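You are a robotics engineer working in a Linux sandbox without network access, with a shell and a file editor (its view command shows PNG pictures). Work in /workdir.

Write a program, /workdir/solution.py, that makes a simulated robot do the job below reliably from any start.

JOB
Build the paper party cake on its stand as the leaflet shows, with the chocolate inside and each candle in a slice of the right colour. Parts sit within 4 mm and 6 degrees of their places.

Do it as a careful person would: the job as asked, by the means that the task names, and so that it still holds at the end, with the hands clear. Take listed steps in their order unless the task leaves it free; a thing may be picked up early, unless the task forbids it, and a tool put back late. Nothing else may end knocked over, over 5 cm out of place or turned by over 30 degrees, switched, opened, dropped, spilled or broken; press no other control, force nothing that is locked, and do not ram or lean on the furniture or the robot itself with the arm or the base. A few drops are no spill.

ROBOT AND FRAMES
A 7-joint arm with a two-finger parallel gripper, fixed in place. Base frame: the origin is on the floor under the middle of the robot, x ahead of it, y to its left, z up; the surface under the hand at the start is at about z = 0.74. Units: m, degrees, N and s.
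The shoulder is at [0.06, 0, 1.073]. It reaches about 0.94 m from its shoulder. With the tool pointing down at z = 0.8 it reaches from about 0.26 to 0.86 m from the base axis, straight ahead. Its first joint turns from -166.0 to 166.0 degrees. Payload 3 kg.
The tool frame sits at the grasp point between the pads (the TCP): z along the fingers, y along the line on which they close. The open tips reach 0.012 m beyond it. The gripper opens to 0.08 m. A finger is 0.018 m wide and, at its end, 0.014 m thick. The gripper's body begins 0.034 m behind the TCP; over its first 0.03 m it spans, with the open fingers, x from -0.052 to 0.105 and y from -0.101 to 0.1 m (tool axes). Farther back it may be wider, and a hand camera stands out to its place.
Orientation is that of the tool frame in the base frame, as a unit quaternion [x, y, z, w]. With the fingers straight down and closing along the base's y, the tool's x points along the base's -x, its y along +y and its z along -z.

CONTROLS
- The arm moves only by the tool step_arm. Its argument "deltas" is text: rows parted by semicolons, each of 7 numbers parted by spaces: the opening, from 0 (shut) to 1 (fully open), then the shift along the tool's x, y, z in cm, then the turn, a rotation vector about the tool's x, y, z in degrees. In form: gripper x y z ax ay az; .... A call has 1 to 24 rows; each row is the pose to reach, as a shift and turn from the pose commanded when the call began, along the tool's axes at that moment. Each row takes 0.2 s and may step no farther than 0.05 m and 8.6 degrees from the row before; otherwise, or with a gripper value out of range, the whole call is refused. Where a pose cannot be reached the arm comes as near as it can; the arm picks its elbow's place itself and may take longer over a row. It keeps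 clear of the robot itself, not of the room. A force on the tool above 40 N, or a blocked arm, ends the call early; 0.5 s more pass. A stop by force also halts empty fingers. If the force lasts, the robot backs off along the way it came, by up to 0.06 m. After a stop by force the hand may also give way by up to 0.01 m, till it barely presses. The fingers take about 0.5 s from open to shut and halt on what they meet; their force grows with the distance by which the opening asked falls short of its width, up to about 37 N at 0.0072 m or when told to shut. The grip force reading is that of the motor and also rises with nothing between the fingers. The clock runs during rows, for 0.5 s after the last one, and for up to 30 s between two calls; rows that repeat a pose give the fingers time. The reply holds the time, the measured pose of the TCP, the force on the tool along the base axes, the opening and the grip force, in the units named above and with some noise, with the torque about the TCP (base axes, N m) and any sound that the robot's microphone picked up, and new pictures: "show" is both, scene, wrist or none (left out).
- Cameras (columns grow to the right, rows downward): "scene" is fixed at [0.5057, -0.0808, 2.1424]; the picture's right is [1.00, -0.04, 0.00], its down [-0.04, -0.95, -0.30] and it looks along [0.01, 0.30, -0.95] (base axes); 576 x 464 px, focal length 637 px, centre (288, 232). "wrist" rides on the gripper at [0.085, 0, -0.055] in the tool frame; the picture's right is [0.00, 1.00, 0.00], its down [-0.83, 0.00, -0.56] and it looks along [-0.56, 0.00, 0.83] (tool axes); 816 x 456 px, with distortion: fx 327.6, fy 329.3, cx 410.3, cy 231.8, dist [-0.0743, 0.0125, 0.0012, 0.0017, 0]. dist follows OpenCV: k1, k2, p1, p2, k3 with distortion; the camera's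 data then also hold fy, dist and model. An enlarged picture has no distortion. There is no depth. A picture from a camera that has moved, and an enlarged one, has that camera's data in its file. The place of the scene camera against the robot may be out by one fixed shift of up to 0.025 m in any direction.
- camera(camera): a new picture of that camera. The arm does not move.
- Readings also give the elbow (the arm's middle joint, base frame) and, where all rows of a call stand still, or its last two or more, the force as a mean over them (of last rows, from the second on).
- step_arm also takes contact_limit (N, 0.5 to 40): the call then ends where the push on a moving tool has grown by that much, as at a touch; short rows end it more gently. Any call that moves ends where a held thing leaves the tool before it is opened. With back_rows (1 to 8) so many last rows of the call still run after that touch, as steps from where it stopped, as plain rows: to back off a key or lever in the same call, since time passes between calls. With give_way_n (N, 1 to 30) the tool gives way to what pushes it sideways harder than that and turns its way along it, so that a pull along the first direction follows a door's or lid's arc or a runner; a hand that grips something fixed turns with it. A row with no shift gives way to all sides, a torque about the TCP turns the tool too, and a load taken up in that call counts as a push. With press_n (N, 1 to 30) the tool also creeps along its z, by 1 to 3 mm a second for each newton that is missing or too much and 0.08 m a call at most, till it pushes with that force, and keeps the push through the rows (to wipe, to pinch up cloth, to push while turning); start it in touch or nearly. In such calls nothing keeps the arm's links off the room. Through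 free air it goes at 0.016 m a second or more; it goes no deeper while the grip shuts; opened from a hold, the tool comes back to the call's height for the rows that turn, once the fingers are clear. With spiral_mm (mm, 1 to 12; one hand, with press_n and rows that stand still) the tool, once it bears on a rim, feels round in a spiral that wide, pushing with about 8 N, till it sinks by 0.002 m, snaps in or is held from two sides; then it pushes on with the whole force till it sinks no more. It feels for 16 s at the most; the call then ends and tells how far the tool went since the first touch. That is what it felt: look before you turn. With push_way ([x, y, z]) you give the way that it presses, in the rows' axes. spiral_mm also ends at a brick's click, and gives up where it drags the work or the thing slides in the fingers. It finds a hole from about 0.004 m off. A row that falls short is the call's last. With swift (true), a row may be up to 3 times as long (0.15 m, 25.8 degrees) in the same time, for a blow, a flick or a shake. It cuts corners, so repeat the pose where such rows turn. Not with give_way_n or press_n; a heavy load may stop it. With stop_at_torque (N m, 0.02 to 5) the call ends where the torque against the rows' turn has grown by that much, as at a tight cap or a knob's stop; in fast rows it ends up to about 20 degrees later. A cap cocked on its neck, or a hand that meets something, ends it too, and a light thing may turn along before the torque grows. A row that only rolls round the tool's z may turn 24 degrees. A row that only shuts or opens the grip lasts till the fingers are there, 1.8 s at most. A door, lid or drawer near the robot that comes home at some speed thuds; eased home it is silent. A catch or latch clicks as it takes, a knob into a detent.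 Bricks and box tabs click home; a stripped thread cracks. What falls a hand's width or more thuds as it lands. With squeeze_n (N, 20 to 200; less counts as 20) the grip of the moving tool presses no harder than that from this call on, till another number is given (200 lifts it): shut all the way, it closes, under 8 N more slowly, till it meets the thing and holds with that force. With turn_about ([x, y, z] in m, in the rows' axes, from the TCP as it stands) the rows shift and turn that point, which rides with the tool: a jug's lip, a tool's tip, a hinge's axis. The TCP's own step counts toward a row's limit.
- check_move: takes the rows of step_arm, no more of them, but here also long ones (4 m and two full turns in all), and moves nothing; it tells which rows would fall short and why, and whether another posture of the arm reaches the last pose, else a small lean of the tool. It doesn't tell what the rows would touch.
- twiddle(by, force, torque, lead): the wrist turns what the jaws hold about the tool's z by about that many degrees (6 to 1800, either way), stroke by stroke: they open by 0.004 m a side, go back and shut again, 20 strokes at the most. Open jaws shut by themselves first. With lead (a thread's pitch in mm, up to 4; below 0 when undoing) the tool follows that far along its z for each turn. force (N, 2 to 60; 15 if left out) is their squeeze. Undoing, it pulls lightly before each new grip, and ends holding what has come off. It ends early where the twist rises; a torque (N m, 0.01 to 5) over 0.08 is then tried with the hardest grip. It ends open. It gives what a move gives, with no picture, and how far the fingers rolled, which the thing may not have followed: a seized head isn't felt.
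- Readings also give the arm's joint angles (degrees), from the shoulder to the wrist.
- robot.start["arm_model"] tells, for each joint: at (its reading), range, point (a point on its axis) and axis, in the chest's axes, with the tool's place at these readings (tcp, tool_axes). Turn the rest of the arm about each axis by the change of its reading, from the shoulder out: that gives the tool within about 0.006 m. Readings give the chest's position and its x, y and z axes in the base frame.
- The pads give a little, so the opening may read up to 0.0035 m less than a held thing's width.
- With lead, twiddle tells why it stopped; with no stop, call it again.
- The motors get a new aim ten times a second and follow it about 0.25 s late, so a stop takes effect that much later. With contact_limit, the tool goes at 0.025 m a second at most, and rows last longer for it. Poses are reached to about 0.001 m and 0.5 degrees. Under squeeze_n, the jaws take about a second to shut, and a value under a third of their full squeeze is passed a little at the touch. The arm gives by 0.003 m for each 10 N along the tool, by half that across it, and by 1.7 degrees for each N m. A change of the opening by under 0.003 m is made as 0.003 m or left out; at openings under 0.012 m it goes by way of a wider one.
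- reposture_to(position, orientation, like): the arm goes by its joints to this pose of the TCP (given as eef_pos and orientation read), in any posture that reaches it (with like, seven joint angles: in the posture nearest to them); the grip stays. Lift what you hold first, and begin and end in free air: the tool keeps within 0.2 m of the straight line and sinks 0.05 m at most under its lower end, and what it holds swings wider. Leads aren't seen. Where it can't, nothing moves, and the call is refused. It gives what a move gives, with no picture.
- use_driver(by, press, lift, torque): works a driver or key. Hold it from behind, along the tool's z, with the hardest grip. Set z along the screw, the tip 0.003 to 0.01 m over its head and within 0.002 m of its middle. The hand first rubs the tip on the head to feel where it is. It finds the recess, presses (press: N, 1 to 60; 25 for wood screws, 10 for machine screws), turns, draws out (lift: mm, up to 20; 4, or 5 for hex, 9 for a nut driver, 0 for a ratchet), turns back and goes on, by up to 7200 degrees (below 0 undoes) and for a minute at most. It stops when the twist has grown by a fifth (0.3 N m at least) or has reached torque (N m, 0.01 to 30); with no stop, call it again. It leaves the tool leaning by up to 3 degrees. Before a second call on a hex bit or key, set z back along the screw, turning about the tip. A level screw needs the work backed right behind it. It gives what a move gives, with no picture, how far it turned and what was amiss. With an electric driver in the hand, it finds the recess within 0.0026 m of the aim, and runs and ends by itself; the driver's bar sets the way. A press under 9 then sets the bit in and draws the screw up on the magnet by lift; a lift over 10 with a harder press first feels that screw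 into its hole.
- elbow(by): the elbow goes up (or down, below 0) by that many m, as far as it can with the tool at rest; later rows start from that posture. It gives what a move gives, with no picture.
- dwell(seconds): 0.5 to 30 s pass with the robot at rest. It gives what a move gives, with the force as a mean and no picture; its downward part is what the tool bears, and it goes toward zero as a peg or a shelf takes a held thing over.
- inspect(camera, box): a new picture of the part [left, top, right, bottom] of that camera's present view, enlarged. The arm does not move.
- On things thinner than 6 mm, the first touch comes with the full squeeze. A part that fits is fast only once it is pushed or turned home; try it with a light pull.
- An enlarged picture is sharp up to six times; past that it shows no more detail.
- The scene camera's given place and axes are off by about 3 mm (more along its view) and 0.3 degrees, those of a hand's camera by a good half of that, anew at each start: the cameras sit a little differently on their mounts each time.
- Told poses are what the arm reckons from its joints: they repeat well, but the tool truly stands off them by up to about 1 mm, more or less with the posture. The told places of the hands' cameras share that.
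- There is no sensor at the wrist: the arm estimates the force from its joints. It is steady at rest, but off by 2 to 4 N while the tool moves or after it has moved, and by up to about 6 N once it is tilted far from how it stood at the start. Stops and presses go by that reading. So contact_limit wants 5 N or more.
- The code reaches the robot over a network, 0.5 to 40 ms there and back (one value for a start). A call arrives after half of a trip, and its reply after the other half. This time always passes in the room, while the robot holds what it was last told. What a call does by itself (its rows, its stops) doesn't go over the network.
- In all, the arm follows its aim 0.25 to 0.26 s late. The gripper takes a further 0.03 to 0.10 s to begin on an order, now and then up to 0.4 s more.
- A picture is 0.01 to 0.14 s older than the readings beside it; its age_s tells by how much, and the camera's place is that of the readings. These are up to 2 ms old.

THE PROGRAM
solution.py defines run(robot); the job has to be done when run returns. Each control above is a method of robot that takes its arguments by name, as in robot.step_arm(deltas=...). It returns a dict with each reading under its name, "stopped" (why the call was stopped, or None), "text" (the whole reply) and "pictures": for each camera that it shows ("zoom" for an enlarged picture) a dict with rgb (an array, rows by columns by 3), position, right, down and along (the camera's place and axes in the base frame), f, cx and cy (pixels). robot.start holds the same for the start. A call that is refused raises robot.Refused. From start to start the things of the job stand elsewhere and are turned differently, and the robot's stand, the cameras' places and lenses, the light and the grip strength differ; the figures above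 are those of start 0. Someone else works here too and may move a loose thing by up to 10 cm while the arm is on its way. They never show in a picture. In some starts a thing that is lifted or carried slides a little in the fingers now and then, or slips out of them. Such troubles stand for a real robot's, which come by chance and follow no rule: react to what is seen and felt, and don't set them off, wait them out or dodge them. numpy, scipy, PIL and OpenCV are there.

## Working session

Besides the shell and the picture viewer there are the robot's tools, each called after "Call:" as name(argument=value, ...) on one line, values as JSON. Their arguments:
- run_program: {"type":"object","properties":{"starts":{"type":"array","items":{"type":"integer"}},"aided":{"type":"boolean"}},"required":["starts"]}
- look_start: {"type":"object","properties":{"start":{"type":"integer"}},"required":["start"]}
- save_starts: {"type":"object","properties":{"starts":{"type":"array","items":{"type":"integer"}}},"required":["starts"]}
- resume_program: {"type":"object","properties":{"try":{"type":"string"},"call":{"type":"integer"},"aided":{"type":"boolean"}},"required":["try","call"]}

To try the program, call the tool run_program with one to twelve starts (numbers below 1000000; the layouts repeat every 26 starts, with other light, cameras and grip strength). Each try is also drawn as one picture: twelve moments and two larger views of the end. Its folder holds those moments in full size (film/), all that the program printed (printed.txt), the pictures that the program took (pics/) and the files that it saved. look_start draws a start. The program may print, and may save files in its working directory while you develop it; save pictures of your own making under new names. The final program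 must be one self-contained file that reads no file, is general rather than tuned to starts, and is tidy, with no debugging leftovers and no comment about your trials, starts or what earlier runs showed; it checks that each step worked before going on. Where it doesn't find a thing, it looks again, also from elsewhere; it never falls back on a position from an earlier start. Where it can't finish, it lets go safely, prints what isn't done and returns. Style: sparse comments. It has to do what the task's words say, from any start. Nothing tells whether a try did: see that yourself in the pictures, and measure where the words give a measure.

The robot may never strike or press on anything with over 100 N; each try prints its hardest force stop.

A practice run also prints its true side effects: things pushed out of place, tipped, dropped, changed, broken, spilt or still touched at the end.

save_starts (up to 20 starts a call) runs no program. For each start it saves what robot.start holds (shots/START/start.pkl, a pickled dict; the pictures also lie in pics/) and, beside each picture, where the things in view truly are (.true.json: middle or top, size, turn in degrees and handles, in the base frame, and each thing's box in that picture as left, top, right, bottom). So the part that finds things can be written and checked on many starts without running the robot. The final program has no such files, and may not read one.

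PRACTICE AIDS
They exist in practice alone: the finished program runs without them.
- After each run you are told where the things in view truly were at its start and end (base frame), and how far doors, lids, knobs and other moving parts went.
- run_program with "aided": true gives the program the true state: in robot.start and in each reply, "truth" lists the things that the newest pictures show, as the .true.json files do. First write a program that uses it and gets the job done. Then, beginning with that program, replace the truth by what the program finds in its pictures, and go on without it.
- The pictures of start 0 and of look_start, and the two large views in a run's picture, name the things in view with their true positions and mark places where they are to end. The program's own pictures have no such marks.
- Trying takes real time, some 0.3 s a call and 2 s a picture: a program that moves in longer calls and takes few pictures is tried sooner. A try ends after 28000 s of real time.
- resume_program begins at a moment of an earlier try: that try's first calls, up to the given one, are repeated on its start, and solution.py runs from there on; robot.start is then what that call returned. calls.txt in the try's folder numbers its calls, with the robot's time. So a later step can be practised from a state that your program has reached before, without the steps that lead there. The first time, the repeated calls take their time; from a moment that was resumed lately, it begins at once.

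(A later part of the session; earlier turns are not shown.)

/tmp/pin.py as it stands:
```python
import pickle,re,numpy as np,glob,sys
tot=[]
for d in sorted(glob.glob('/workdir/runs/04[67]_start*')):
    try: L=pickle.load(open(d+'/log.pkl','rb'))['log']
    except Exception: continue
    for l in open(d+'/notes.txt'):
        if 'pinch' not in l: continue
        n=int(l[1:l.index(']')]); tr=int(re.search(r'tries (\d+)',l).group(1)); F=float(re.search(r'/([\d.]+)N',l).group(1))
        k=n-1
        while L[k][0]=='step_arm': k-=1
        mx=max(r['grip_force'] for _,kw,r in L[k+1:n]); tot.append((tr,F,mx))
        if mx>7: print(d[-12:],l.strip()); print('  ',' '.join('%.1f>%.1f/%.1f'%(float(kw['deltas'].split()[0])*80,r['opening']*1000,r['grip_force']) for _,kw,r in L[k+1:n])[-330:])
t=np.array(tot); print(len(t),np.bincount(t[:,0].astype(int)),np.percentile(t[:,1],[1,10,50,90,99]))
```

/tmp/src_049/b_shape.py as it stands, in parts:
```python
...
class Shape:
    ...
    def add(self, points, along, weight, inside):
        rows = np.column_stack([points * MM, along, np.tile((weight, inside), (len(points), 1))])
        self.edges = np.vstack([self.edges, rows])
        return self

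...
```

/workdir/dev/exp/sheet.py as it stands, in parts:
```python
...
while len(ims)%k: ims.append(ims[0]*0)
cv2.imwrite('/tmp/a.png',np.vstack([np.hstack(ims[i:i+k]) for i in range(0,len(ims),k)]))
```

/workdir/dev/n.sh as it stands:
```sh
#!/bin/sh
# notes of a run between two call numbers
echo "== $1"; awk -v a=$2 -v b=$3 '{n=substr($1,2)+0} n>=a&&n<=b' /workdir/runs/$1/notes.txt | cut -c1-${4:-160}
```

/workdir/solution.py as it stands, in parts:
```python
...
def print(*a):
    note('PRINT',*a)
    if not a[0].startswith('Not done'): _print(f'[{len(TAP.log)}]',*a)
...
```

Call:
run_program(starts=[129,130,131,132,133,134,135,136,137,138])

```text
start 129: the program ran to its end; ended at 634 s after 480 calls; force stops 0; side effects: none; picture: runs/049_start129/film.png
truly, at the start (base frame, m): cake slice box middle [0.346, 0.535, 0.768], turned 142.0 degrees; paper candle middle [0.728, 0.41, 0.782], turned -45.0 degrees; cake slice box middle [0.399, 0.625, 0.768], turned -45.0 degrees; paper candle middle [0.76, 0.378, 0.782], turned -45.0 degrees; cake slice box middle [0.25, 0.597, 0.768], turned -25.0 degrees; paper candle middle [0.721, 0.339, 0.782], turned -45.0 degrees; cake slice box middle [0.391, 0.423, 0.768], turned 49.0 degrees; paper candle middle [0.792, 0.346, 0.782], turned -45.0 degrees; cake slice box middle [0.471, 0.33, 0.768], turned -109.0 degrees; paper candle middle [0.689, 0.371, 0.782], turned -45.0 degrees; cake slice box middle [0.489, 0.67, 0.768], turned 117.0 degrees; paper candle middle [0.753, 0.308, 0.782], turned -45.0 degrees; round tier box middle [0.619, 0.322, 0.771], turned 51.0 degrees; foil-wrapped chocolate middle [0.829, 0.31, 0.758], turned 147.0 degrees; round tier lid middle [0.713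, 0.276, 0.761], turned -123.0 degrees; small top tier middle [0.875, 0.221, 0.761], turned -95.0 degrees
truly, at the end (base frame, m): cake slice box middle [0.636, 0.461, 0.804], turned 75.0 degrees; paper candle middle [0.574, 0.526, 0.842], turned -68.0 degrees; cake slice box middle [0.539, 0.487, 0.804], turned -105.0 degrees; paper candle middle [0.626, 0.513, 0.842], turned 167.0 degrees; cake slice box middle [0.575, 0.522, 0.804], turned -165.0 degrees; paper candle middle [0.548, 0.435, 0.842], turned -87.0 degrees; cake slice box middle [0.6, 0.425, 0.804], turned 15.0 degrees; paper candle middle [0.535, 0.487, 0.842], turned -145.0 degrees; cake slice box middle [0.551, 0.438, 0.804], turned -45.0 degrees; paper candle middle [0.64, 0.46, 0.842], turned -86.0 degrees; cake slice box middle [0.623, 0.51, 0.804], turned 135.0 degrees; paper candle middle [0.601, 0.421, 0.842], turned -26.0 degrees; round tier box middle [0.587, 0.474, 0.835], turned 65.0 degrees; round tier lid middle [0.588, 0.474, 0.863], turned 129.0 degrees; small top tier middle [0.588, 0.474, 0.878], turned -18.0 degrees; star topper middle [0.588, 0.474, 0.909], turned -45.0 degrees
calls 480 cpu 37 clock 633.7

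start 130: the program ran to its end; ended at 597 s after 463 calls; force stops 0; side effects: none; picture: runs/049_start130/film.png
truly, at the start (base frame, m): cake slice box middle [0.452, 0.551, 0.768], turned -45.0 degrees; paper candle middle [0.658, 0.339, 0.782], turned -45.0 degrees; cake slice box middle [0.35, 0.352, 0.768], turned -25.0 degrees; paper candle middle [0.689, 0.308, 0.782], turned -45.0 degrees; cake slice box middle [0.186, 0.607, 0.768], turned 160.0 degrees; paper candle middle [0.651, 0.269, 0.782], turned -45.0 degrees; cake slice box middle [0.392, 0.491, 0.768], turned -45.0 degrees; paper candle middle [0.721, 0.276, 0.782], turned -45.0 degrees; cake slice box middle [0.287, 0.538, 0.768], turned -139.0 degrees; paper candle middle [0.619, 0.301, 0.782], turned -45.0 degrees; cake slice box middle [0.362, 0.612, 0.768], turned -79.0 degrees; paper candle middle [0.682, 0.237, 0.782], turned -45.0 degrees; round tier box middle [0.445, 0.238, 0.771], turned 75.0 degrees; foil-wrapped chocolate middle [0.862, 0.181, 0.754], turned 7.0 degrees; round tier lid middle [0.563, 0.103, 0.761], turned -33.0 degrees; small top tier middle [0.618, 0.178, 0.761], turned -128.0 degrees
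truly, at the end (base frame, m): cake slice box middle [0.504, 0.452, 0.804], turned -165.0 degrees; paper candle middle [0.568, 0.389, 0.842], turned -101.0 degrees; cake slice box middle [0.552, 0.44, 0.804], turned 135.0 degrees; paper candle middle [0.464, 0.417, 0.842], turned 5.0 degrees; cake slice box middle [0.564, 0.39, 0.804], turned 75.0 degrees; paper candle middle [0.503, 0.456, 0.842], turned 16.0 degrees; cake slice box middle [0.529, 0.354, 0.804], turned 15.0 degrees; paper candle middle [0.53, 0.35, 0.842], turned 7.0 degrees; cake slice box middle [0.48, 0.367, 0.804], turned -45.0 degrees; paper candle middle [0.477, 0.364, 0.842], turned -87.0 degrees; cake slice box middle [0.468, 0.416, 0.804], turned -105.0 degrees; paper candle middle [0.554, 0.443, 0.842], turned 81.0 degrees; round tier box middle [0.517, 0.404, 0.835], turned 83.0 degrees; round tier lid middle [0.517, 0.404, 0.863], turned 39.0 degrees; small top tier middle [0.517, 0.404, 0.878], turned -87.0 degrees; star topper middle [0.517, 0.403, 0.909], turned -45.0 degrees
calls 463 cpu 35 clock 597.4

start 131: the program ran to its end; ended at 582 s after 451 calls; force stops 0; side effects: none; picture: runs/049_start131/film.png
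truly, at the start (base frame, m): cake slice box middle [0.487, 0.515, 0.768], turned -45.0 degrees; paper candle middle [0.693, 0.304, 0.782], turned -45.0 degrees; cake slice box middle [0.217, 0.447, 0.768], turned -168.0 degrees; paper candle middle [0.725, 0.272, 0.782], turned -45.0 degrees; cake slice box middle [0.27, 0.552, 0.768], turned 69.0 degrees; paper candle middle [0.686, 0.233, 0.782], turned -45.0 degrees; cake slice box middle [0.427, 0.455, 0.768], turned -45.0 degrees; paper candle middle [0.757, 0.24, 0.782], turned -45.0 degrees; cake slice box middle [0.317, 0.378, 0.768], turned -139.0 degrees; paper candle middle [0.654, 0.265, 0.782], turned -45.0 degrees; cake slice box middle [0.484, 0.67, 0.759], turned -170.0 degrees; paper candle middle [0.718, 0.202, 0.782], turned -45.0 degrees; round tier box middle [0.344, 0.305, 0.771], turned 43.0 degrees; foil-wrapped chocolate middle [0.783, 0.214, 0.758], turned 76.0 degrees; round tier lid middle [0.701, 0.095, 0.761], turned 3.0 degrees; small top tier middle [0.619, 0.062, 0.761], turned 14.0 degrees
truly, at the end (base frame, m): cake slice box middle [0.538, 0.417, 0.804], turned -164.0 degrees; paper candle middle [0.537, 0.421, 0.842], turned 110.0 degrees; cake slice box middle [0.588, 0.405, 0.804], turned 135.0 degrees; paper candle middle [0.499, 0.382, 0.842], turned -156.0 degrees; cake slice box middle [0.601, 0.354, 0.804], turned 75.0 degrees; paper candle middle [0.513, 0.329, 0.842], turned -51.0 degrees; cake slice box middle [0.503, 0.381, 0.804], turned -105.0 degrees; paper candle middle [0.565, 0.315, 0.842], turned 33.0 degrees; cake slice box middle [0.516, 0.331, 0.804], turned -45.0 degrees; paper candle middle [0.604, 0.353, 0.842], turned -20.0 degrees; cake slice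 box middle [0.564, 0.319, 0.804], turned 15.0 degrees; paper candle middle [0.591, 0.407, 0.842], turned 69.0 degrees; round tier box middle [0.552, 0.368, 0.835], turned 43.0 degrees; round tier lid middle [0.552, 0.369, 0.863], turned 39.0 degrees; small top tier middle [0.552, 0.369, 0.878], turned 50.0 degrees; star topper middle [0.552, 0.369, 0.909], turned -44.0 degrees
[153] Trying again: the brown slice is not where it was.
calls 451 cpu 35 clock 581.7

start 132: the program ran to its end; ended at 590 s after 442 calls; force stops 0; side effects: none; picture: runs/049_start132/film.png
truly, at the start (base frame, m): cake slice box middle [0.011, 0.718, 0.759], turned -150.0 degrees; paper candle middle [0.425, 0.605, 0.782], turned 0.0 degrees; cake slice box middle [0.04, 0.524, 0.768], turned 0.0 degrees; paper candle middle [0.47, 0.605, 0.782], turned 0.0 degrees; cake slice box middle [-0.059, 0.407, 0.768], turned -31.0 degrees; paper candle middle [0.47, 0.55, 0.782], turned 0.0 degrees; cake slice box middle [0.13, 0.524, 0.768], turned 0.0 degrees; paper candle middle [0.515, 0.605, 0.782], turned 0.0 degrees; cake slice box middle [0.062, 0.411, 0.768], turned -71.0 degrees; paper candle middle [0.425, 0.55, 0.782], turned 0.0 degrees; cake slice box middle [0.04, 0.609, 0.768], turned 0.0 degrees; paper candle middle [0.515, 0.55, 0.782], turned 0.0 degrees; round tier box middle [0.424, 0.396, 0.771], turned 117.0 degrees; foil-wrapped chocolate middle [0.614, 0.621, 0.758], turned -174.0 degrees; round tier lid middle [0.681, 0.454, 0.758], turned 20.0 degrees; small top tier middle [0.602, 0.377, 0.761], turned 142.0 degrees
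truly, at the end (base frame, m): cake slice box middle [0.324, 0.575, 0.804], turned 120.0 degrees; paper candle middle [0.328, 0.577, 0.842], turned -56.0 degrees; cake slice box middle [0.324, 0.525, 0.804], turned 60.0 degrees; paper candle middle [0.327, 0.523, 0.842], turned -101.0 degrees; cake slice box middle [0.237, 0.575, 0.804], turned -120.0 degrees; paper candle middle [0.234, 0.577, 0.842], turned 62.0 degrees; cake slice box middle [0.281, 0.601, 0.804], turned 180.0 degrees; paper candle middle [0.234, 0.523, 0.842], turned 67.0 degrees; cake slice box middle [0.281, 0.498, 0.804], turned 0.0 degrees; paper candle middle [0.281, 0.494, 0.842], turned -12.0 degrees; cake slice box middle [0.237, 0.525, 0.804], turned -60.0 degrees; paper candle middle [0.281, 0.605, 0.842], turned 138.0 degrees; round tier box middle [0.281, 0.55, 0.835], turned 153.0 degrees; round tier lid middle [0.281, 0.551, 0.863], turned -16.0 degrees; small top tier middle [0.282, 0.551, 0.878], turned 178.0 degrees; star topper middle [0.281, 0.551, 0.909], turned 180.0 degrees
calls 442 cpu 35 clock 590.1

start 133: the program ran to its end; ended at 572 s after 439 calls; force stops 0; side effects: none; picture: runs/049_start133/film.png
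truly, at the start (base frame, m): cake slice box middle [0.416, 0.586, 0.768], turned -45.0 degrees; paper candle middle [0.622, 0.375, 0.782], turned -45.0 degrees; cake slice box middle [0.26, 0.448, 0.768], turned 152.0 degrees; paper candle middle [0.654, 0.343, 0.782], turned -45.0 degrees; cake slice box middle [0.216, 0.739, 0.766], turned -29.0 degrees; paper candle middle [0.615, 0.304, 0.782], turned -45.0 degrees; cake slice box middle [0.322, 0.332, 0.768], turned 41.0 degrees; paper candle middle [0.686, 0.311, 0.782], turned -45.0 degrees; paper candle middle [0.583, 0.336, 0.782], turned -45.0 degrees; cake slice box middle [0.255, 0.623, 0.768], turned -153.0 degrees; paper candle middle [0.647, 0.272, 0.782], turned -45.0 degrees; round tier box middle [0.673, 0.43, 0.767], turned 61.0 degrees; foil-wrapped chocolate middle [0.742, 0.255, 0.758], turned -45.0 degrees; round tier lid middle [0.578, 0.098, 0.761], turned -61.0 degrees; small top tier middle [0.596, 0.21, 0.761], turned -51.0 degrees; star topper middle [0.697, 0.209, 0.783], turned -45.0 degrees
truly, at the end (base frame, m): cake slice box middle [0.468, 0.487, 0.804], turned -165.0 degrees; paper candle middle [0.534, 0.424, 0.842], turned -57.0 degrees; cake slice box middle [0.432, 0.452, 0.804], turned -105.0 degrees; paper candle middle [0.429, 0.453, 0.842], turned 5.0 degrees; cake slice box middle [0.53, 0.425, 0.804], turned 75.0 degrees; paper candle middle [0.467, 0.491, 0.842], turned 11.0 degrees; cake slice box middle [0.494, 0.39, 0.804], turned 15.0 degrees; paper candle middle [0.495, 0.386, 0.842], turned -19.0 degrees; cake slice box middle [0.444, 0.403, 0.804], turned -45.0 degrees; paper candle middle [0.442, 0.4, 0.842], turned -88.0 degrees; cake slice box middle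 [0.517, 0.474, 0.804], turned 135.0 degrees; paper candle middle [0.52, 0.477, 0.842], turned 74.0 degrees; round tier box middle [0.481, 0.439, 0.835], turned 138.0 degrees; round tier lid middle [0.481, 0.439, 0.863], turned 4.0 degrees; small top tier middle [0.481, 0.439, 0.878], turned -16.0 degrees; star topper middle [0.481, 0.439, 0.909], turned -45.0 degrees
[388] Trying again: the part slipped out of the fingers.
calls 439 cpu 36 clock 571.7

start 134: the program ran to its end; ended at 588 s after 454 calls; force stops 0; side effects: none; picture: runs/049_start134/film.png
truly, at the start (base frame, m): cake slice box middle [0.452, 0.621, 0.768], turned -45.0 degrees; paper candle middle [0.658, 0.41, 0.782], turned -45.0 degrees; cake slice box middle [0.282, 0.653, 0.768], turned -153.0 degrees; paper candle middle [0.689, 0.378, 0.782], turned -45.0 degrees; cake slice box middle [0.301, 0.82, 0.767], turned -26.0 degrees; paper candle middle [0.651, 0.339, 0.782], turned -45.0 degrees; cake slice box middle [0.382, 0.394, 0.768], turned -45.0 degrees; paper candle middle [0.721, 0.346, 0.782], turned -45.0 degrees; cake slice box middle [0.235, 0.519, 0.768], turned 36.0 degrees; paper candle middle [0.619, 0.371, 0.782], turned -45.0 degrees; cake slice box middle [0.416, 0.713, 0.768], turned 126.0 degrees; paper candle middle [0.682, 0.308, 0.782], turned -45.0 degrees; round tier box middle [0.451, 0.276, 0.771], turned 109.0 degrees; foil-wrapped chocolate middle [0.778, 0.29, 0.758], turned -45.0 degrees; round tier lid middle [0.629, 0.206, 0.761], turned 13.0 degrees; small top tier middle [0.82, 0.161, 0.752], turned -42.0 degrees
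truly, at the end (base frame, m): cake slice box middle [0.504, 0.522, 0.804], turned -165.0 degrees; paper candle middle [0.568, 0.461, 0.842], turned 147.0 degrees; cake slice box middle [0.468, 0.487, 0.804], turned -105.0 degrees; paper candle middle [0.464, 0.487, 0.842], turned 8.0 degrees; cake slice box middle [0.48, 0.437, 0.804], turned -45.0 degrees; paper candle middle [0.503, 0.525, 0.842], turned 10.0 degrees; cake slice box middle [0.529, 0.425, 0.804], turned 15.0 degrees; paper candle middle [0.53, 0.421, 0.842], turned -27.0 degrees; cake slice box middle [0.565, 0.461, 0.804], turned 75.0 degrees; paper candle middle [0.477, 0.434, 0.842], turned -87.0 degrees; cake slice box middle [0.553, 0.51, 0.804], turned 135.0 degrees; paper candle middle [0.555, 0.513, 0.842], turned 69.0 degrees; round tier box middle [0.516, 0.474, 0.835], turned 169.0 degrees; round tier lid middle [0.516, 0.475, 0.863], turned 37.0 degrees; small top tier middle [0.516, 0.475, 0.878], turned 86.0 degrees; star topper middle [0.515, 0.476, 0.91], turned -44.0 degrees
calls 454 cpu 38 clock 588.1

start 135: the program ran to its end; ended at 583 s after 430 calls; force stops 0; side effects: none; picture: runs/049_start135/film.png
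truly, at the start (base frame, m): cake slice box middle [0.487, 0.657, 0.768], turned -45.0 degrees; paper candle middle [0.693, 0.445, 0.782], turned -45.0 degrees; cake slice box middle [0.329, 0.461, 0.768], turned 76.0 degrees; paper candle middle [0.725, 0.414, 0.782], turned -45.0 degrees; cake slice box middle [0.212, 0.639, 0.768], turned 62.0 degrees; paper candle middle [0.686, 0.375, 0.782], turned -45.0 degrees; cake slice box middle [0.427, 0.597, 0.768], turned -45.0 degrees; paper candle middle [0.757, 0.382, 0.782], turned -45.0 degrees; cake slice box middle [0.374, 0.688, 0.768], turned -127.0 degrees; paper candle middle [0.654, 0.407, 0.782], turned -45.0 degrees; cake slice box middle [0.472, 0.763, 0.767], turned 31.0 degrees; paper candle middle [0.718, 0.343, 0.782], turned -45.0 degrees; round tier box middle [0.465, 0.344, 0.771], turned -165.0 degrees; foil-wrapped chocolate middle [0.781, 0.343, 0.758], turned -175.0 degrees; round tier lid middle [0.805, 0.191, 0.758], turned 81.0 degrees; small top tier middle [0.669, 0.298, 0.761], turned -67.0 degrees
truly, at the end (base frame, m): cake slice box middle [0.539, 0.558, 0.804], turned -164.0 degrees; paper candle middle [0.603, 0.496, 0.842], turned 79.0 degrees; cake slice box middle [0.565, 0.461, 0.804], turned 15.0 degrees; paper candle middle [0.592, 0.548, 0.842], turned 75.0 degrees; cake slice box middle [0.6, 0.497, 0.804], turned 75.0 degrees; paper candle middle [0.538, 0.562, 0.842], turned 17.0 degrees; cake slice box middle [0.502, 0.523, 0.804], turned -105.0 degrees; paper candle middle [0.566, 0.457, 0.842], turned -27.0 degrees; cake slice box middle [0.516, 0.473, 0.804], turned -44.0 degrees; paper candle middle [0.513, 0.47, 0.842], turned -87.0 degrees; cake slice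 box middle [0.589, 0.545, 0.804], turned 135.0 degrees; paper candle middle [0.499, 0.524, 0.842], turned 5.0 degrees; round tier box middle [0.553, 0.511, 0.835], turned -141.0 degrees; round tier lid middle [0.553, 0.511, 0.863], turned 179.0 degrees; small top tier middle [0.553, 0.511, 0.878], turned -31.0 degrees; star topper middle [0.553, 0.511, 0.909], turned -44.0 degrees
[190] Trying again: the gold chocolate has to be taken another way.
calls 430 cpu 36 clock 582.6

start 136: the program ran to its end; ended at 556 s after 417 calls; force stops 0; side effects: none; picture: runs/049_start136/film.png
truly, at the start (base frame, m): cake slice box middle [0.491, 0.58, 0.759], turned -35.0 degrees; paper candle middle [0.728, 0.198, 0.782], turned -45.0 degrees; cake slice box middle [0.399, 0.413, 0.768], turned -45.0 degrees; paper candle middle [0.76, 0.166, 0.782], turned -45.0 degrees; cake slice box middle [0.294, 0.435, 0.768], turned 129.0 degrees; paper candle middle [0.721, 0.127, 0.782], turned -45.0 degrees; cake slice box middle [0.524, 0.055, 0.768], turned 160.0 degrees; paper candle middle [0.792, 0.134, 0.782], turned -45.0 degrees; cake slice box middle [0.362, 0.238, 0.768], turned -23.0 degrees; paper candle middle [0.689, 0.159, 0.782], turned -45.0 degrees; cake slice box middle [0.43, 0.497, 0.768], turned 67.0 degrees; paper candle middle [0.753, 0.095, 0.782], turned -45.0 degrees; round tier box middle [0.669, 0.091, 0.771], turned -144.0 degrees; foil-wrapped chocolate middle [0.911, 0.058, 0.758], turned -8.0 degrees; round tier lid middle [0.654, -0.011, 0.761], turned 63.0 degrees; small top tier middle [0.834, -0.018, 0.761], turned 152.0 degrees
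truly, at the end (base frame, m): cake slice box middle [0.574, 0.31, 0.804], turned -165.0 degrees; paper candle middle [0.639, 0.248, 0.842], turned -101.0 degrees; cake slice box middle [0.622, 0.297, 0.804], turned 135.0 degrees; paper candle middle [0.534, 0.276, 0.842], turned 22.0 degrees; cake slice box middle [0.635, 0.248, 0.804], turned 75.0 degrees; paper candle middle [0.574, 0.313, 0.842], turned 17.0 degrees; cake slice box middle [0.538, 0.275, 0.804], turned -105.0 degrees; paper candle middle [0.601, 0.209, 0.842], turned -21.0 degrees; cake slice box middle [0.551, 0.226, 0.804], turned -45.0 degrees; paper candle middle [0.549, 0.223, 0.842], turned -51.0 degrees; cake slice box middle [0.6, 0.213, 0.804], turned 15.0 degrees; paper candle middle [0.625, 0.3, 0.842], turned 99.0 degrees; round tier box middle [0.587, 0.261, 0.835], turned -133.0 degrees; round tier lid middle [0.588, 0.261, 0.863], turned 87.0 degrees; small top tier middle [0.588, 0.261, 0.878], turned -65.0 degrees; star topper middle [0.588, 0.261, 0.909], turned -45.0 degrees
calls 417 cpu 35 clock 555.9

start 137: the program ran to its end; ended at 551 s after 423 calls; force stops 0; side effects: none; picture: runs/049_start137/film.png
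truly, at the start (base frame, m): cake slice box middle [0.487, 0.445, 0.768], turned -45.0 degrees; paper candle middle [0.693, 0.233, 0.782], turned -45.0 degrees; cake slice box middle [0.268, 0.437, 0.768], turned 84.0 degrees; paper candle middle [0.725, 0.202, 0.782], turned -45.0 degrees; cake slice box middle [0.333, 0.524, 0.768], turned 175.0 degrees; paper candle middle [0.686, 0.163, 0.782], turned -45.0 degrees; cake slice box middle [0.427, 0.384, 0.768], turned -45.0 degrees; paper candle middle [0.757, 0.17, 0.782], turned -45.0 degrees; cake slice box middle [0.238, 0.34, 0.768], turned 135.0 degrees; paper candle middle [0.654, 0.194, 0.782], turned -45.0 degrees; cake slice box middle [0.524, 0.589, 0.759], turned -11.0 degrees; paper candle middle [0.718, 0.131, 0.782], turned -45.0 degrees; round tier box middle [0.384, 0.248, 0.771], turned 56.0 degrees; foil-wrapped chocolate middle [0.826, 0.119, 0.758], turned -164.0 degrees; round tier lid middle [0.733, -0.006, 0.761], turned -129.0 degrees; small top tier middle [0.645, -0.059, 0.761], turned -78.0 degrees
truly, at the end (base frame, m): cake slice box middle [0.516, 0.262, 0.804], turned -45.0 degrees; paper candle middle [0.604, 0.284, 0.842], turned -101.0 degrees; cake slice box middle [0.564, 0.247, 0.804], turned 15.0 degrees; paper candle middle [0.499, 0.311, 0.842], turned 15.0 degrees; cake slice box middle [0.539, 0.345, 0.804], turned -165.0 degrees; paper candle middle [0.539, 0.349, 0.842], turned 11.0 degrees; cake slice box middle [0.503, 0.31, 0.804], turned -105.0 degrees; paper candle middle [0.566, 0.244, 0.842], turned -27.0 degrees; cake slice box middle [0.6, 0.284, 0.804], turned 75.0 degrees; paper candle middle [0.514, 0.259, 0.842], turned -57.0 degrees; cake slice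 box middle [0.588, 0.333, 0.804], turned 135.0 degrees; paper candle middle [0.591, 0.336, 0.842], turned 93.0 degrees; round tier box middle [0.552, 0.297, 0.835], turned 104.0 degrees; round tier lid middle [0.552, 0.297, 0.863], turned -99.0 degrees; small top tier middle [0.552, 0.297, 0.878], turned -41.0 degrees; star topper middle [0.553, 0.296, 0.909], turned -45.0 degrees
calls 423 cpu 34 clock 550.6

start 138: the program ran to its end; ended at 549 s after 424 calls; force stops 0; side effects: none; picture: runs/049_start138/film.png
truly, at the start (base frame, m): cake slice box middle [0.487, 0.586, 0.768], turned -45.0 degrees; paper candle middle [0.693, 0.375, 0.782], turned -45.0 degrees; cake slice box middle [0.363, 0.59, 0.768], turned -45.0 degrees; paper candle middle [0.725, 0.343, 0.782], turned -45.0 degrees; cake slice box middle [0.286, 0.729, 0.768], turned 168.0 degrees; paper candle middle [0.686, 0.304, 0.782], turned -45.0 degrees; cake slice box middle [0.406, 0.33, 0.768], turned 148.0 degrees; paper candle middle [0.757, 0.311, 0.782], turned -45.0 degrees; cake slice box middle [0.298, 0.506, 0.768], turned -78.0 degrees; paper candle middle [0.654, 0.336, 0.782], turned -45.0 degrees; cake slice box middle [0.423, 0.65, 0.768], turned -45.0 degrees; paper candle middle [0.718, 0.272, 0.782], turned -45.0 degrees; round tier box middle [0.551, 0.228, 0.771], turned -119.0 degrees; foil-wrapped chocolate middle [0.853, 0.25, 0.758], turned 133.0 degrees; round tier lid middle [0.711, 0.051, 0.761], turned 78.0 degrees; small top tier middle [0.817, 0.293, 0.761], turned 67.0 degrees
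truly, at the end (base frame, m): cake slice box middle [0.539, 0.486, 0.804], turned -165.0 degrees; paper candle middle [0.603, 0.424, 0.842], turned 3.0 degrees; cake slice box middle [0.503, 0.452, 0.804], turned -105.0 degrees; paper candle middle [0.5, 0.453, 0.842], turned -16.0 degrees; cake slice box middle [0.6, 0.425, 0.804], turned 75.0 degrees; paper candle middle [0.538, 0.49, 0.842], turned 18.0 degrees; cake slice box middle [0.588, 0.475, 0.804], turned 135.0 degrees; paper candle middle [0.566, 0.386, 0.842], turned -177.0 degrees; cake slice box middle [0.516, 0.402, 0.804], turned -45.0 degrees; paper candle middle [0.514, 0.399, 0.842], turned -87.0 degrees; cake slice box middle [0.565, 0.389, 0.804], turned 14.0 degrees; paper candle middle [0.591, 0.478, 0.842], turned 70.0 degrees; round tier box middle [0.552, 0.439, 0.835], turned -99.0 degrees; round tier lid middle [0.552, 0.439, 0.863], turned 114.0 degrees; small top tier middle [0.552, 0.439, 0.878], turned -35.0 degrees; star topper middle [0.552, 0.439, 0.909], turned -45.0 degrees
calls 424 cpu 35 clock 549.0
```

```bash
cd /workdir; cat > dev/ends.py <<'EOF'
import cv2,numpy as np,glob,sys
ims=[]
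for d in sorted(glob.glob('/workdir/runs/'+sys.argv[1]+'_start*')):
    im=cv2.imread(sorted(glob.glob(d+'/pics/*zoom.png'))[-1]); h,w=im.shape[:2]; x=(w-h*1.2)/2
    im=cv2.resize(im[::-1,::-1][:,max(int(x),0):int(w-max(x,0))],(384,320)); cv2.putText(im,d.split('start')[-1],(4,22),0,.8,(0,255,255),2); ims.append(im)
k=5 if len(ims)<=10 else 4
while len(ims)%k: ims.append(ims[0]*0)
cv2.imwrite('/tmp/a.png',np.vstack([np.hstack(ims[i:i+k]) for i in range(0,len(ims),k)]))
EOF
python dev/ends.py 049; sh dev/n.sh 049_start133 375 400 130; grep -h coverage runs/049_*/notes.txt | grep box | sort -k5 | awk '{print $NF}' | tr '\n' ' '; sed -i 's/04\[67\]_start/049_start/' /tmp/pin.py; python /tmp/pin.py
```

```text
== 049_start133
[379]  cake [0.  0.  0.4] [0. 0. 0.]  [0.71]
[379]  SITS brown slice True [0.3 0.9 0. ] tilt 0.0 yaw 0.0 [0.92, 0.92]
[379]  SITS brown slice True [0.3 0.9 0. ] tilt 0.0 yaw 0.0 []
[379] CHOOSE yellow candle cost 5.4 pitch 10 w 7 tip 32.0 r 0.75
[383]  sight [ 0.3 -0.5  0.5] [ 0.   0.4 -0. ] [0.98]
[385] step 6 stop: None F [-1.  -0.8 -0.2] z 0.7945 open 16.9 
[386]  sight [ 0.1 -0.1 -0.5] [ 0.2 -0.  -0. ] [0.93]
[388] PRINT Trying again: the part slipped out of the fingers.
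[392]  coverage candle 0.73
[392] CHOOSE yellow candle cost 5.4 pitch 10 w 7 tip 32.0 r 0.74
[395]  sight [ 0.2 -0.5  0.3] [0.  0.3 0.1] [0.93]
[397] step 6 stop: None F [-0.5 -0.4 -0.9] z 0.7946 open 16.5 
[398]  sight [ 0.2  0.1 -0.3] [ 0.1 -0.  -0. ] [0.88]
0.10 0.10 0.10 0.11 0.11 0.11 0.11 0.11 0.11 0.11 0.11 0.32 0.37 0.38 0.42 0.43 0.49 0.53 0.53 0.56 0.59 91 [ 0 48 22 17  3  1] [1.79 2.3  2.9  3.4  4.12]
```

View /tmp/a.png

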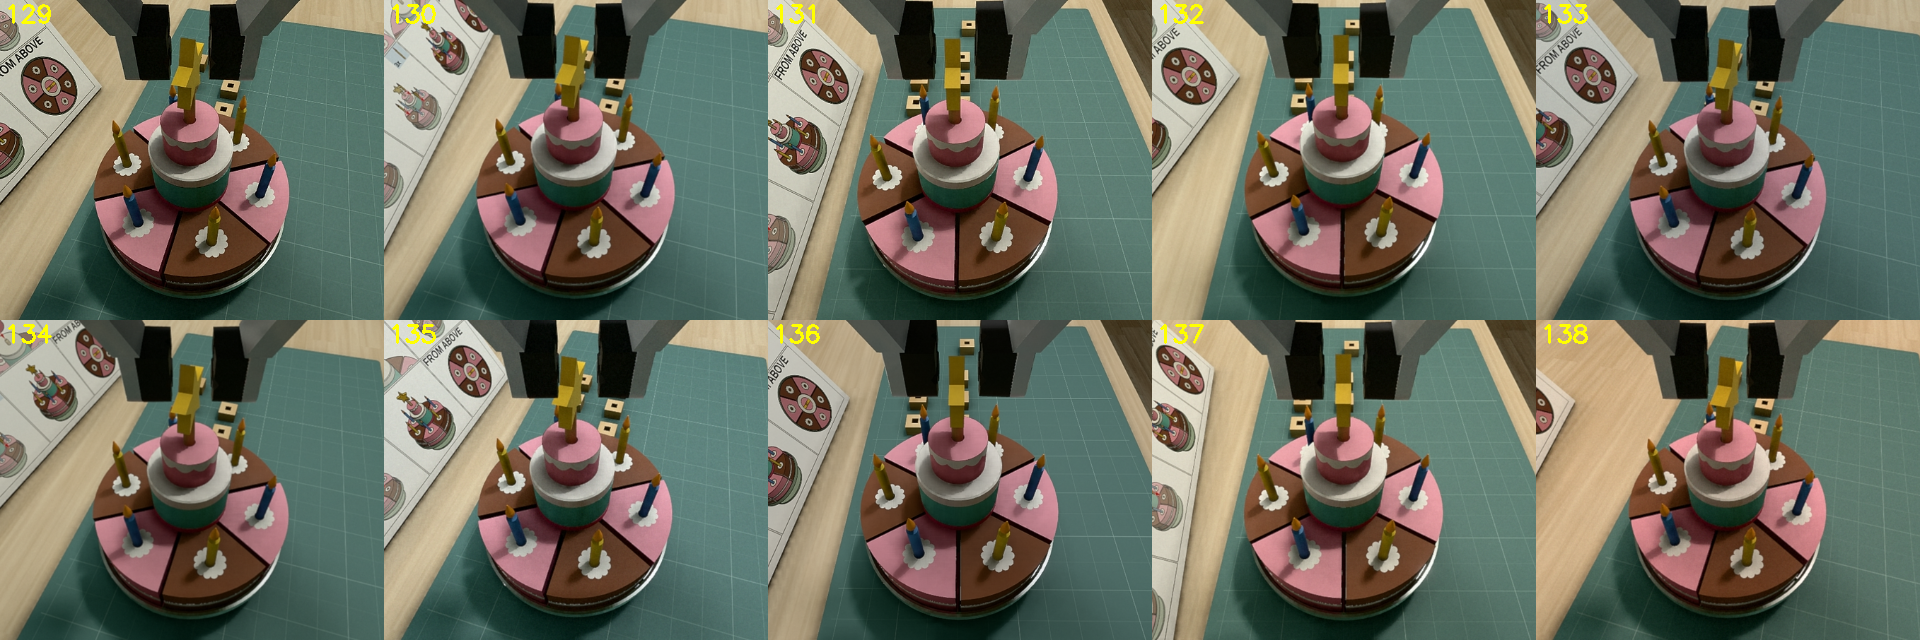

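```bash
cd /workdir; cat src/a_head.py; sed -n 1,100p src/b_shape.py; ./build.sh; python - <<'EOF'
import ast,re,collections
s=open('/workdir/solution.py').read(); t=ast.parse(s)
cnt=collections.Counter(re.findall(r'[A-Za-z_]\w*',s))
names=set()
for n in ast.walk(t):
    if isinstance(n,(ast.FunctionDef,ast.ClassDef)): names.add(n.name)
    if isinstance(n,ast.Name) and isinstance(n.ctx,ast.Store): names.add(n.id)
    if isinstance(n,ast.Attribute) and isinstance(n.ctx,ast.Store): names.add(n.attr)
    if isinstance(n,ast.arg): names.add(n.arg)
    if isinstance(n,ast.alias): names.add((n.asname or n.name).split('.')[0])
print('once:',[n for n in names if cnt[n]==1])
for f in ast.walk(t):
    if isinstance(f,ast.FunctionDef):
        st={n.id for n in ast.walk(f) if isinstance(n,ast.Name) and isinstance(n.ctx,ast.Store)}|{a.arg for a in f.args.args}
        ld={n.id for n in ast.walk(f) if isinstance(n,ast.Name) and isinstance(n.ctx,ast.Load)}
        if st-ld-{'_','self'}: print(f.name,st-ld-{'_','self'})
print('long',[(i+1,len(l)) for i,l in enumerate(s.split('\n')) if len(l)>120].__len__(),max(map(len,s.split('\n'))))
EOF
```

```text
"""Builds the paper party cake on its stand, step by step as the leaflet shows."""
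import contextlib
import itertools
from collections import namedtuple

import cv2
import numpy as np
from numpy.linalg import inv, norm
from scipy import ndimage
from scipy.spatial import ConvexHull
from scipy.spatial.transform import Rotation

MM = 1e-3
UP = np.array([0.0, 0.0, 1.0])


# ---------------------------------------------------------------- poses

def pose(p=(0, 0, 0), R=None):
    T = np.eye(4)
    T[:3, 3] = p
    if R is not None:
        T[:3, :3] = R
    return T


def turn(axis, degrees):
    c, s = np.cos(np.radians(degrees)), np.sin(np.radians(degrees))
    i, j = {'x': (1, 2), 'y': (2, 0), 'z': (0, 1)}[axis]
    T = np.eye(4)
    T[i, i], T[i, j], T[j, i], T[j, j] = c, -s, s, c
    return T


def apply(T, points):
    return np.asarray(points) @ T[:3, :3].T + T[:3, 3]


def shifted(T, by):
    return pose(T[:3, 3] + by, T[:3, :3])


def rotvec(R):
    return Rotation.from_matrix(R[:3, :3]).as_rotvec()


def rotmat(v):
    return cv2.Rodrigues(np.asarray(v, float))[0]


def difference(A, B):
    """The shift and the turn (base axes) that take A to B."""
    return np.r_[B[:3, 3] - A[:3, 3], rotvec(B @ inv(A))]


def nudged(T, step):
    return pose(T[:3, 3] + step[:3], rotmat(step[3:]) @ T[:3, :3])


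def unit(v):
    return v / np.maximum(norm(v, axis=-1, keepdims=True), 1e-12)


def wrap(angle, period=360.0):
    return (angle + period / 2) % period - period / 2


def heading(v):
    return np.degrees(np.arctan2(v[1], v[0]))


def flat(degrees):
    return np.array([np.cos(np.radians(degrees)), np.sin(np.radians(degrees)), 0.0])


def tilt(T):
    return np.degrees(np.arccos(np.clip(T[2, 2], -1, 1)))


def askew(T):
    """Whether none of its axes stands upright."""
    return np.abs(T[2, :3]).max() < np.cos(np.radians(4))


def level(T):
    """The nearest upright pose."""
    return pose(T[:3, 3]) @ turn('z', np.degrees(np.arctan2(T[1, 0] - T[0, 1], T[0, 0] + T[1, 1])))


def apart(A, B):
    return norm(A[:3, 3] - B[:3, 3])


# ---------------------------------------------------------------- shapes (drawn in mm, origin under the middle)

def planes_of(points, grow=0.0):
    planes = np.unique(ConvexHull(points).equations.round(7), axis=0)
    return planes - (0, 0, 0, grow)


def ring(r, z, n):
    a = np.arange(n) * 2 * np.pi / n
    return np.column_stack([r * np.cos(a), r * np.sin(a), np.full(n, float(z))])


def cuboid(x, y, z):
    return np.array(list(itertools.product(x, y, z)), float)


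def skin_of(points, step):
    """Points spread over the convex hull of the given ones."""
    out = []
    for corners in points[ConvexHull(points).simplices]:
        n = int(norm(corners - np.roll(corners, 1, 0), axis=1).max() / step * 1.5) + 1
        out.append(np.array([(i, j, n - i - j) for i in range(n + 1) for j in range(n + 1 - i)]) / n @ corners)
    out = np.vstack([points, *out])
    return out[np.unique((out / step).round(), axis=0, return_index=True)[1]]


class Shape:
    """Edges to fit to pictures, and convex bodies that hide and collide."""

    def __init__(self, smooth=False):
        self.smooth = smooth  # shows its outline only
        self.edges = np.zeros((0, 8))  # point, direction, weight, and +1 or -1 where the inner side is lighter or darker
        self.cones, self.solids, self.hulls = [], [], []

    def add(self, points, along, weight, inside):
        rows = np.column_stack([points * MM, along, np.tile((weight, inside), (len(points), 1))])
        self.edges = np.vstack([self.edges, rows])
        return self

    def line(self, a, b, weight=1.0, step=2.0, inside=0):
        a, b = np.array(a, float), np.array(b, float)
        n = max(int(round(norm(b - a) / step)), 2)
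        points = a + (np.arange(n)[:, None] + 0.7) / (n + 0.4) * (b - a)
        return self.add(points, np.tile(unit(b - a), (n, 1)), weight, inside)

    def loop(self, corners, weight=1.0, step=2.0, inside=0):
        for a, b in zip(corners, np.roll(corners, -1, 0)):
            self.line(a, b, weight, step, inside)
        return self

    def circle(self, r, z, n, weight=1.0, x=0.0, arc=180.0, inside=0):
        a = np.radians(((np.arange(n) + 0.5) / n * 2 - 1) * arc)
        points = np.column_stack([x + r * np.cos(a), r * np.sin(a), np.full(n, float(z))])
        return self.add(points, np.column_stack([-np.sin(a), np.cos(a), np.zeros(n)]), weight, inside)

    def cone(self, r0, z0, r1, z1, n, weight=1.0):
        for share in (np.arange(n) + 0.5) / n:
            self.cones.append(((r0 + share * (r1 - r0)) * MM, (z0 + share * (z1 - z0)) * MM, (r1 - r0) / (z1 - z0), weight))
        return self

    def solid(self, points, hides=True):
        self.hulls.append(np.array(points, float) * MM)
        if hides:
            self.solids.append(planes_of(self.hulls[-1], -0.2 * MM))
        return self

    def drum(self, *profile, hides=True):
        return self.solid(np.vstack([ring(r, z, 36 if r > 10 else 12) for r, z in profile]), hides)

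    def join(self, other, T=np.eye(4)):
        self.edges = np.vstack([self.edges, np.column_stack(
            [apply(T, other.edges[:, :3]), other.edges[:, 3:6] @ T[:3, :3].T, other.edges[:, 6:]])])
        self.solids += [planes @ inv(T) for planes in other.solids]
        self.hulls += [apply(T, hull) for hull in other.hulls]
        return self

    @property
    def corners(self):
        return np.vstack(self.hulls)

    @property
    def bulk(self):
        return self.edges[:, 6].sum() + 2 * sum(cone[3] for cone in self.cones)

    def solids_at(self, T):
        return [planes @ inv(T) for planes in self.solids]

    def outline(self, eye):
        """The fixed edges, with the contours that the round parts show to this eye."""
        rows = [self.edges]
        if self.cones:
            r, z, slope, weight = np.array(self.cones).T
            cos = (r + slope * (eye[2] - z)) / max(np.hypot(eye[0], eye[1]), 1e-6)
            for side in (-1, 1):
                a = np.arctan2(eye[1], eye[0]) + side * np.arccos(np.clip(cos, -1, 1))
                along = unit(np.column_stack([slope * np.cos(a), slope * np.sin(a), np.ones(len(a))]))
                rows.append(np.column_stack([r * np.cos(a), r * np.sin(a), z, along, weight, 0 * z])[np.abs(cos) < 0.95])
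        return np.vstack(rows)


1687 solution.py
once: ['run', '__str__']
long 16 128
```

```bash
cd /workdir; awk 'length>120{print FILENAME":"FNR": "$0}' src/*.py; grep -n "#" src/c_vision.py | cut -c1-130; grep -n '"""' src/c_vision.py | cut -c1-150
```

```text
src/b_shape.py:32:         self.edges = np.zeros((0, 8))  # point, direction, weight, and +1 or -1 where the inner side is lighter or darker
src/b_shape.py:58:             self.cones.append(((r0 + share * (r1 - r0)) * MM, (z0 + share * (z1 - z0)) * MM, (r1 - r0) / (z1 - z0), weight))
src/b_shape.py:97:                 rows.append(np.column_stack([r * np.cos(a), r * np.sin(a), z, along, weight, 0 * z])[np.abs(cos) < 0.95])
src/c_vision.py:49:                 cv2.fillConvexPoly(mask, cv2.convexHull(self.project(hull[self.depth(hull) > 0.01]).astype(np.int32)), 1)
src/d_parts.py:135:           BOX: [(BOX.shape, tilts(30, 58, 90))], LID: [(LID.shape, tilts(20, 40, 60))], TOP: [(TOP.shape, tilts(30, 60, 90))],
src/e_arm.py:99:         cost = np.clip(1 - spare / 0.025, 0, 1) * 3 + np.clip(1 - bend / 35, 0, 1) * 4 + np.clip(1 - play / 45, 0, 1) * 3
src/e_arm.py:202:         solids = PALM.solids_at(view.tool) + [s for jaw in jaws(self.opening) for s in FINGER.solids_at(view.tool @ jaw)]
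src/f_table.py:80:             cost[able] += np.where(tips[Relief.TIGHT] | body[Relief.FAIR], np.inf, (0, 4, 1, 0) @ tips + (0, 0, 4, 4) @ body)
src/f_table.py:97:                 checked = np.array([T for A, B in zip(across, across[1:]) for T in self.arm.between(A, B, 0.012)] + tops)
src/g_job.py:28:             grasp = grasp_at(x, y, tip + np.abs(flat(pitch)[:2]) @ (12, 9), across + flip + skew, pitch, back * np.sign(pitch))
src/g_job.py:87:         return not any(other.seat == seat or other.kind.housed and apart(other.T, T) < 0.012 for other in self.things([part]))
src/g_job.py:128:             costs = cost + self.hindrance(relief, part.T @ turned, width + GAP_TO_TAKE, apply(inv(grasp), UP * kind.height / 2))
src/g_job.py:194:             guesses = search(part.shape, view, [shifted(part.T, UP * z * MM) for z in (-3, 0, 3)], 8 * MM, 0.8 * MM, blockers)
src/g_job.py:195:             T, share = best_of((T, share + 0.04), *(fit(part.shape, view, guess, spread, blockers) for guess in guesses))
src/g_job.py:300:         return shifted(T @ turn('z', yaw - wrap(yaw, seat.period) if seat.period else yaw), UP * gap) @ inv(self.in_hand)
src/g_job.py:515:                     T, share = best_of(*(fit(part.kind.shape, view, T, doubt((1.5, 1.5, 0.5), (2, 2, 4)), self.blockers(part))
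1:# ---------------------------------------------------------------- pictures and model fitting
3:FROM_AFAR = (4, 3, 2, 1.2, 0.7, 0.5)  # how far (mm) each round of a fit looks for edges
7:    """A pinhole picture; T is the camera's pose (x right, y down, z along)."""
53:        """The picture on a scale that lifts dark contrasts."""
59:        """For eight directions, how near each pixel of the shrunken picture is to an edge across it."""
76:    """Which points a convex solid, given by its planes, hides from the eye."""
86:    """The shape's edge rows that the view can show, with their pixels and normals."""
102:    """Looks for the picture's edge across each visible edge point of the shape, within reach (m)."""
128:    """Distances (m) of the shape's edge points from the found edges, and how they change with the pose."""
139:    """A pose's covariance, from spreads along the frame's axes; it turns about a point that lies arm behind it."""
146:    """Moves the shape onto the picture's edges; returns its pose and the share of its edges that are borne out."""
176:    """Slides each guessed pose about the plane, by up to radius; returns them at their best places, best first."""
```

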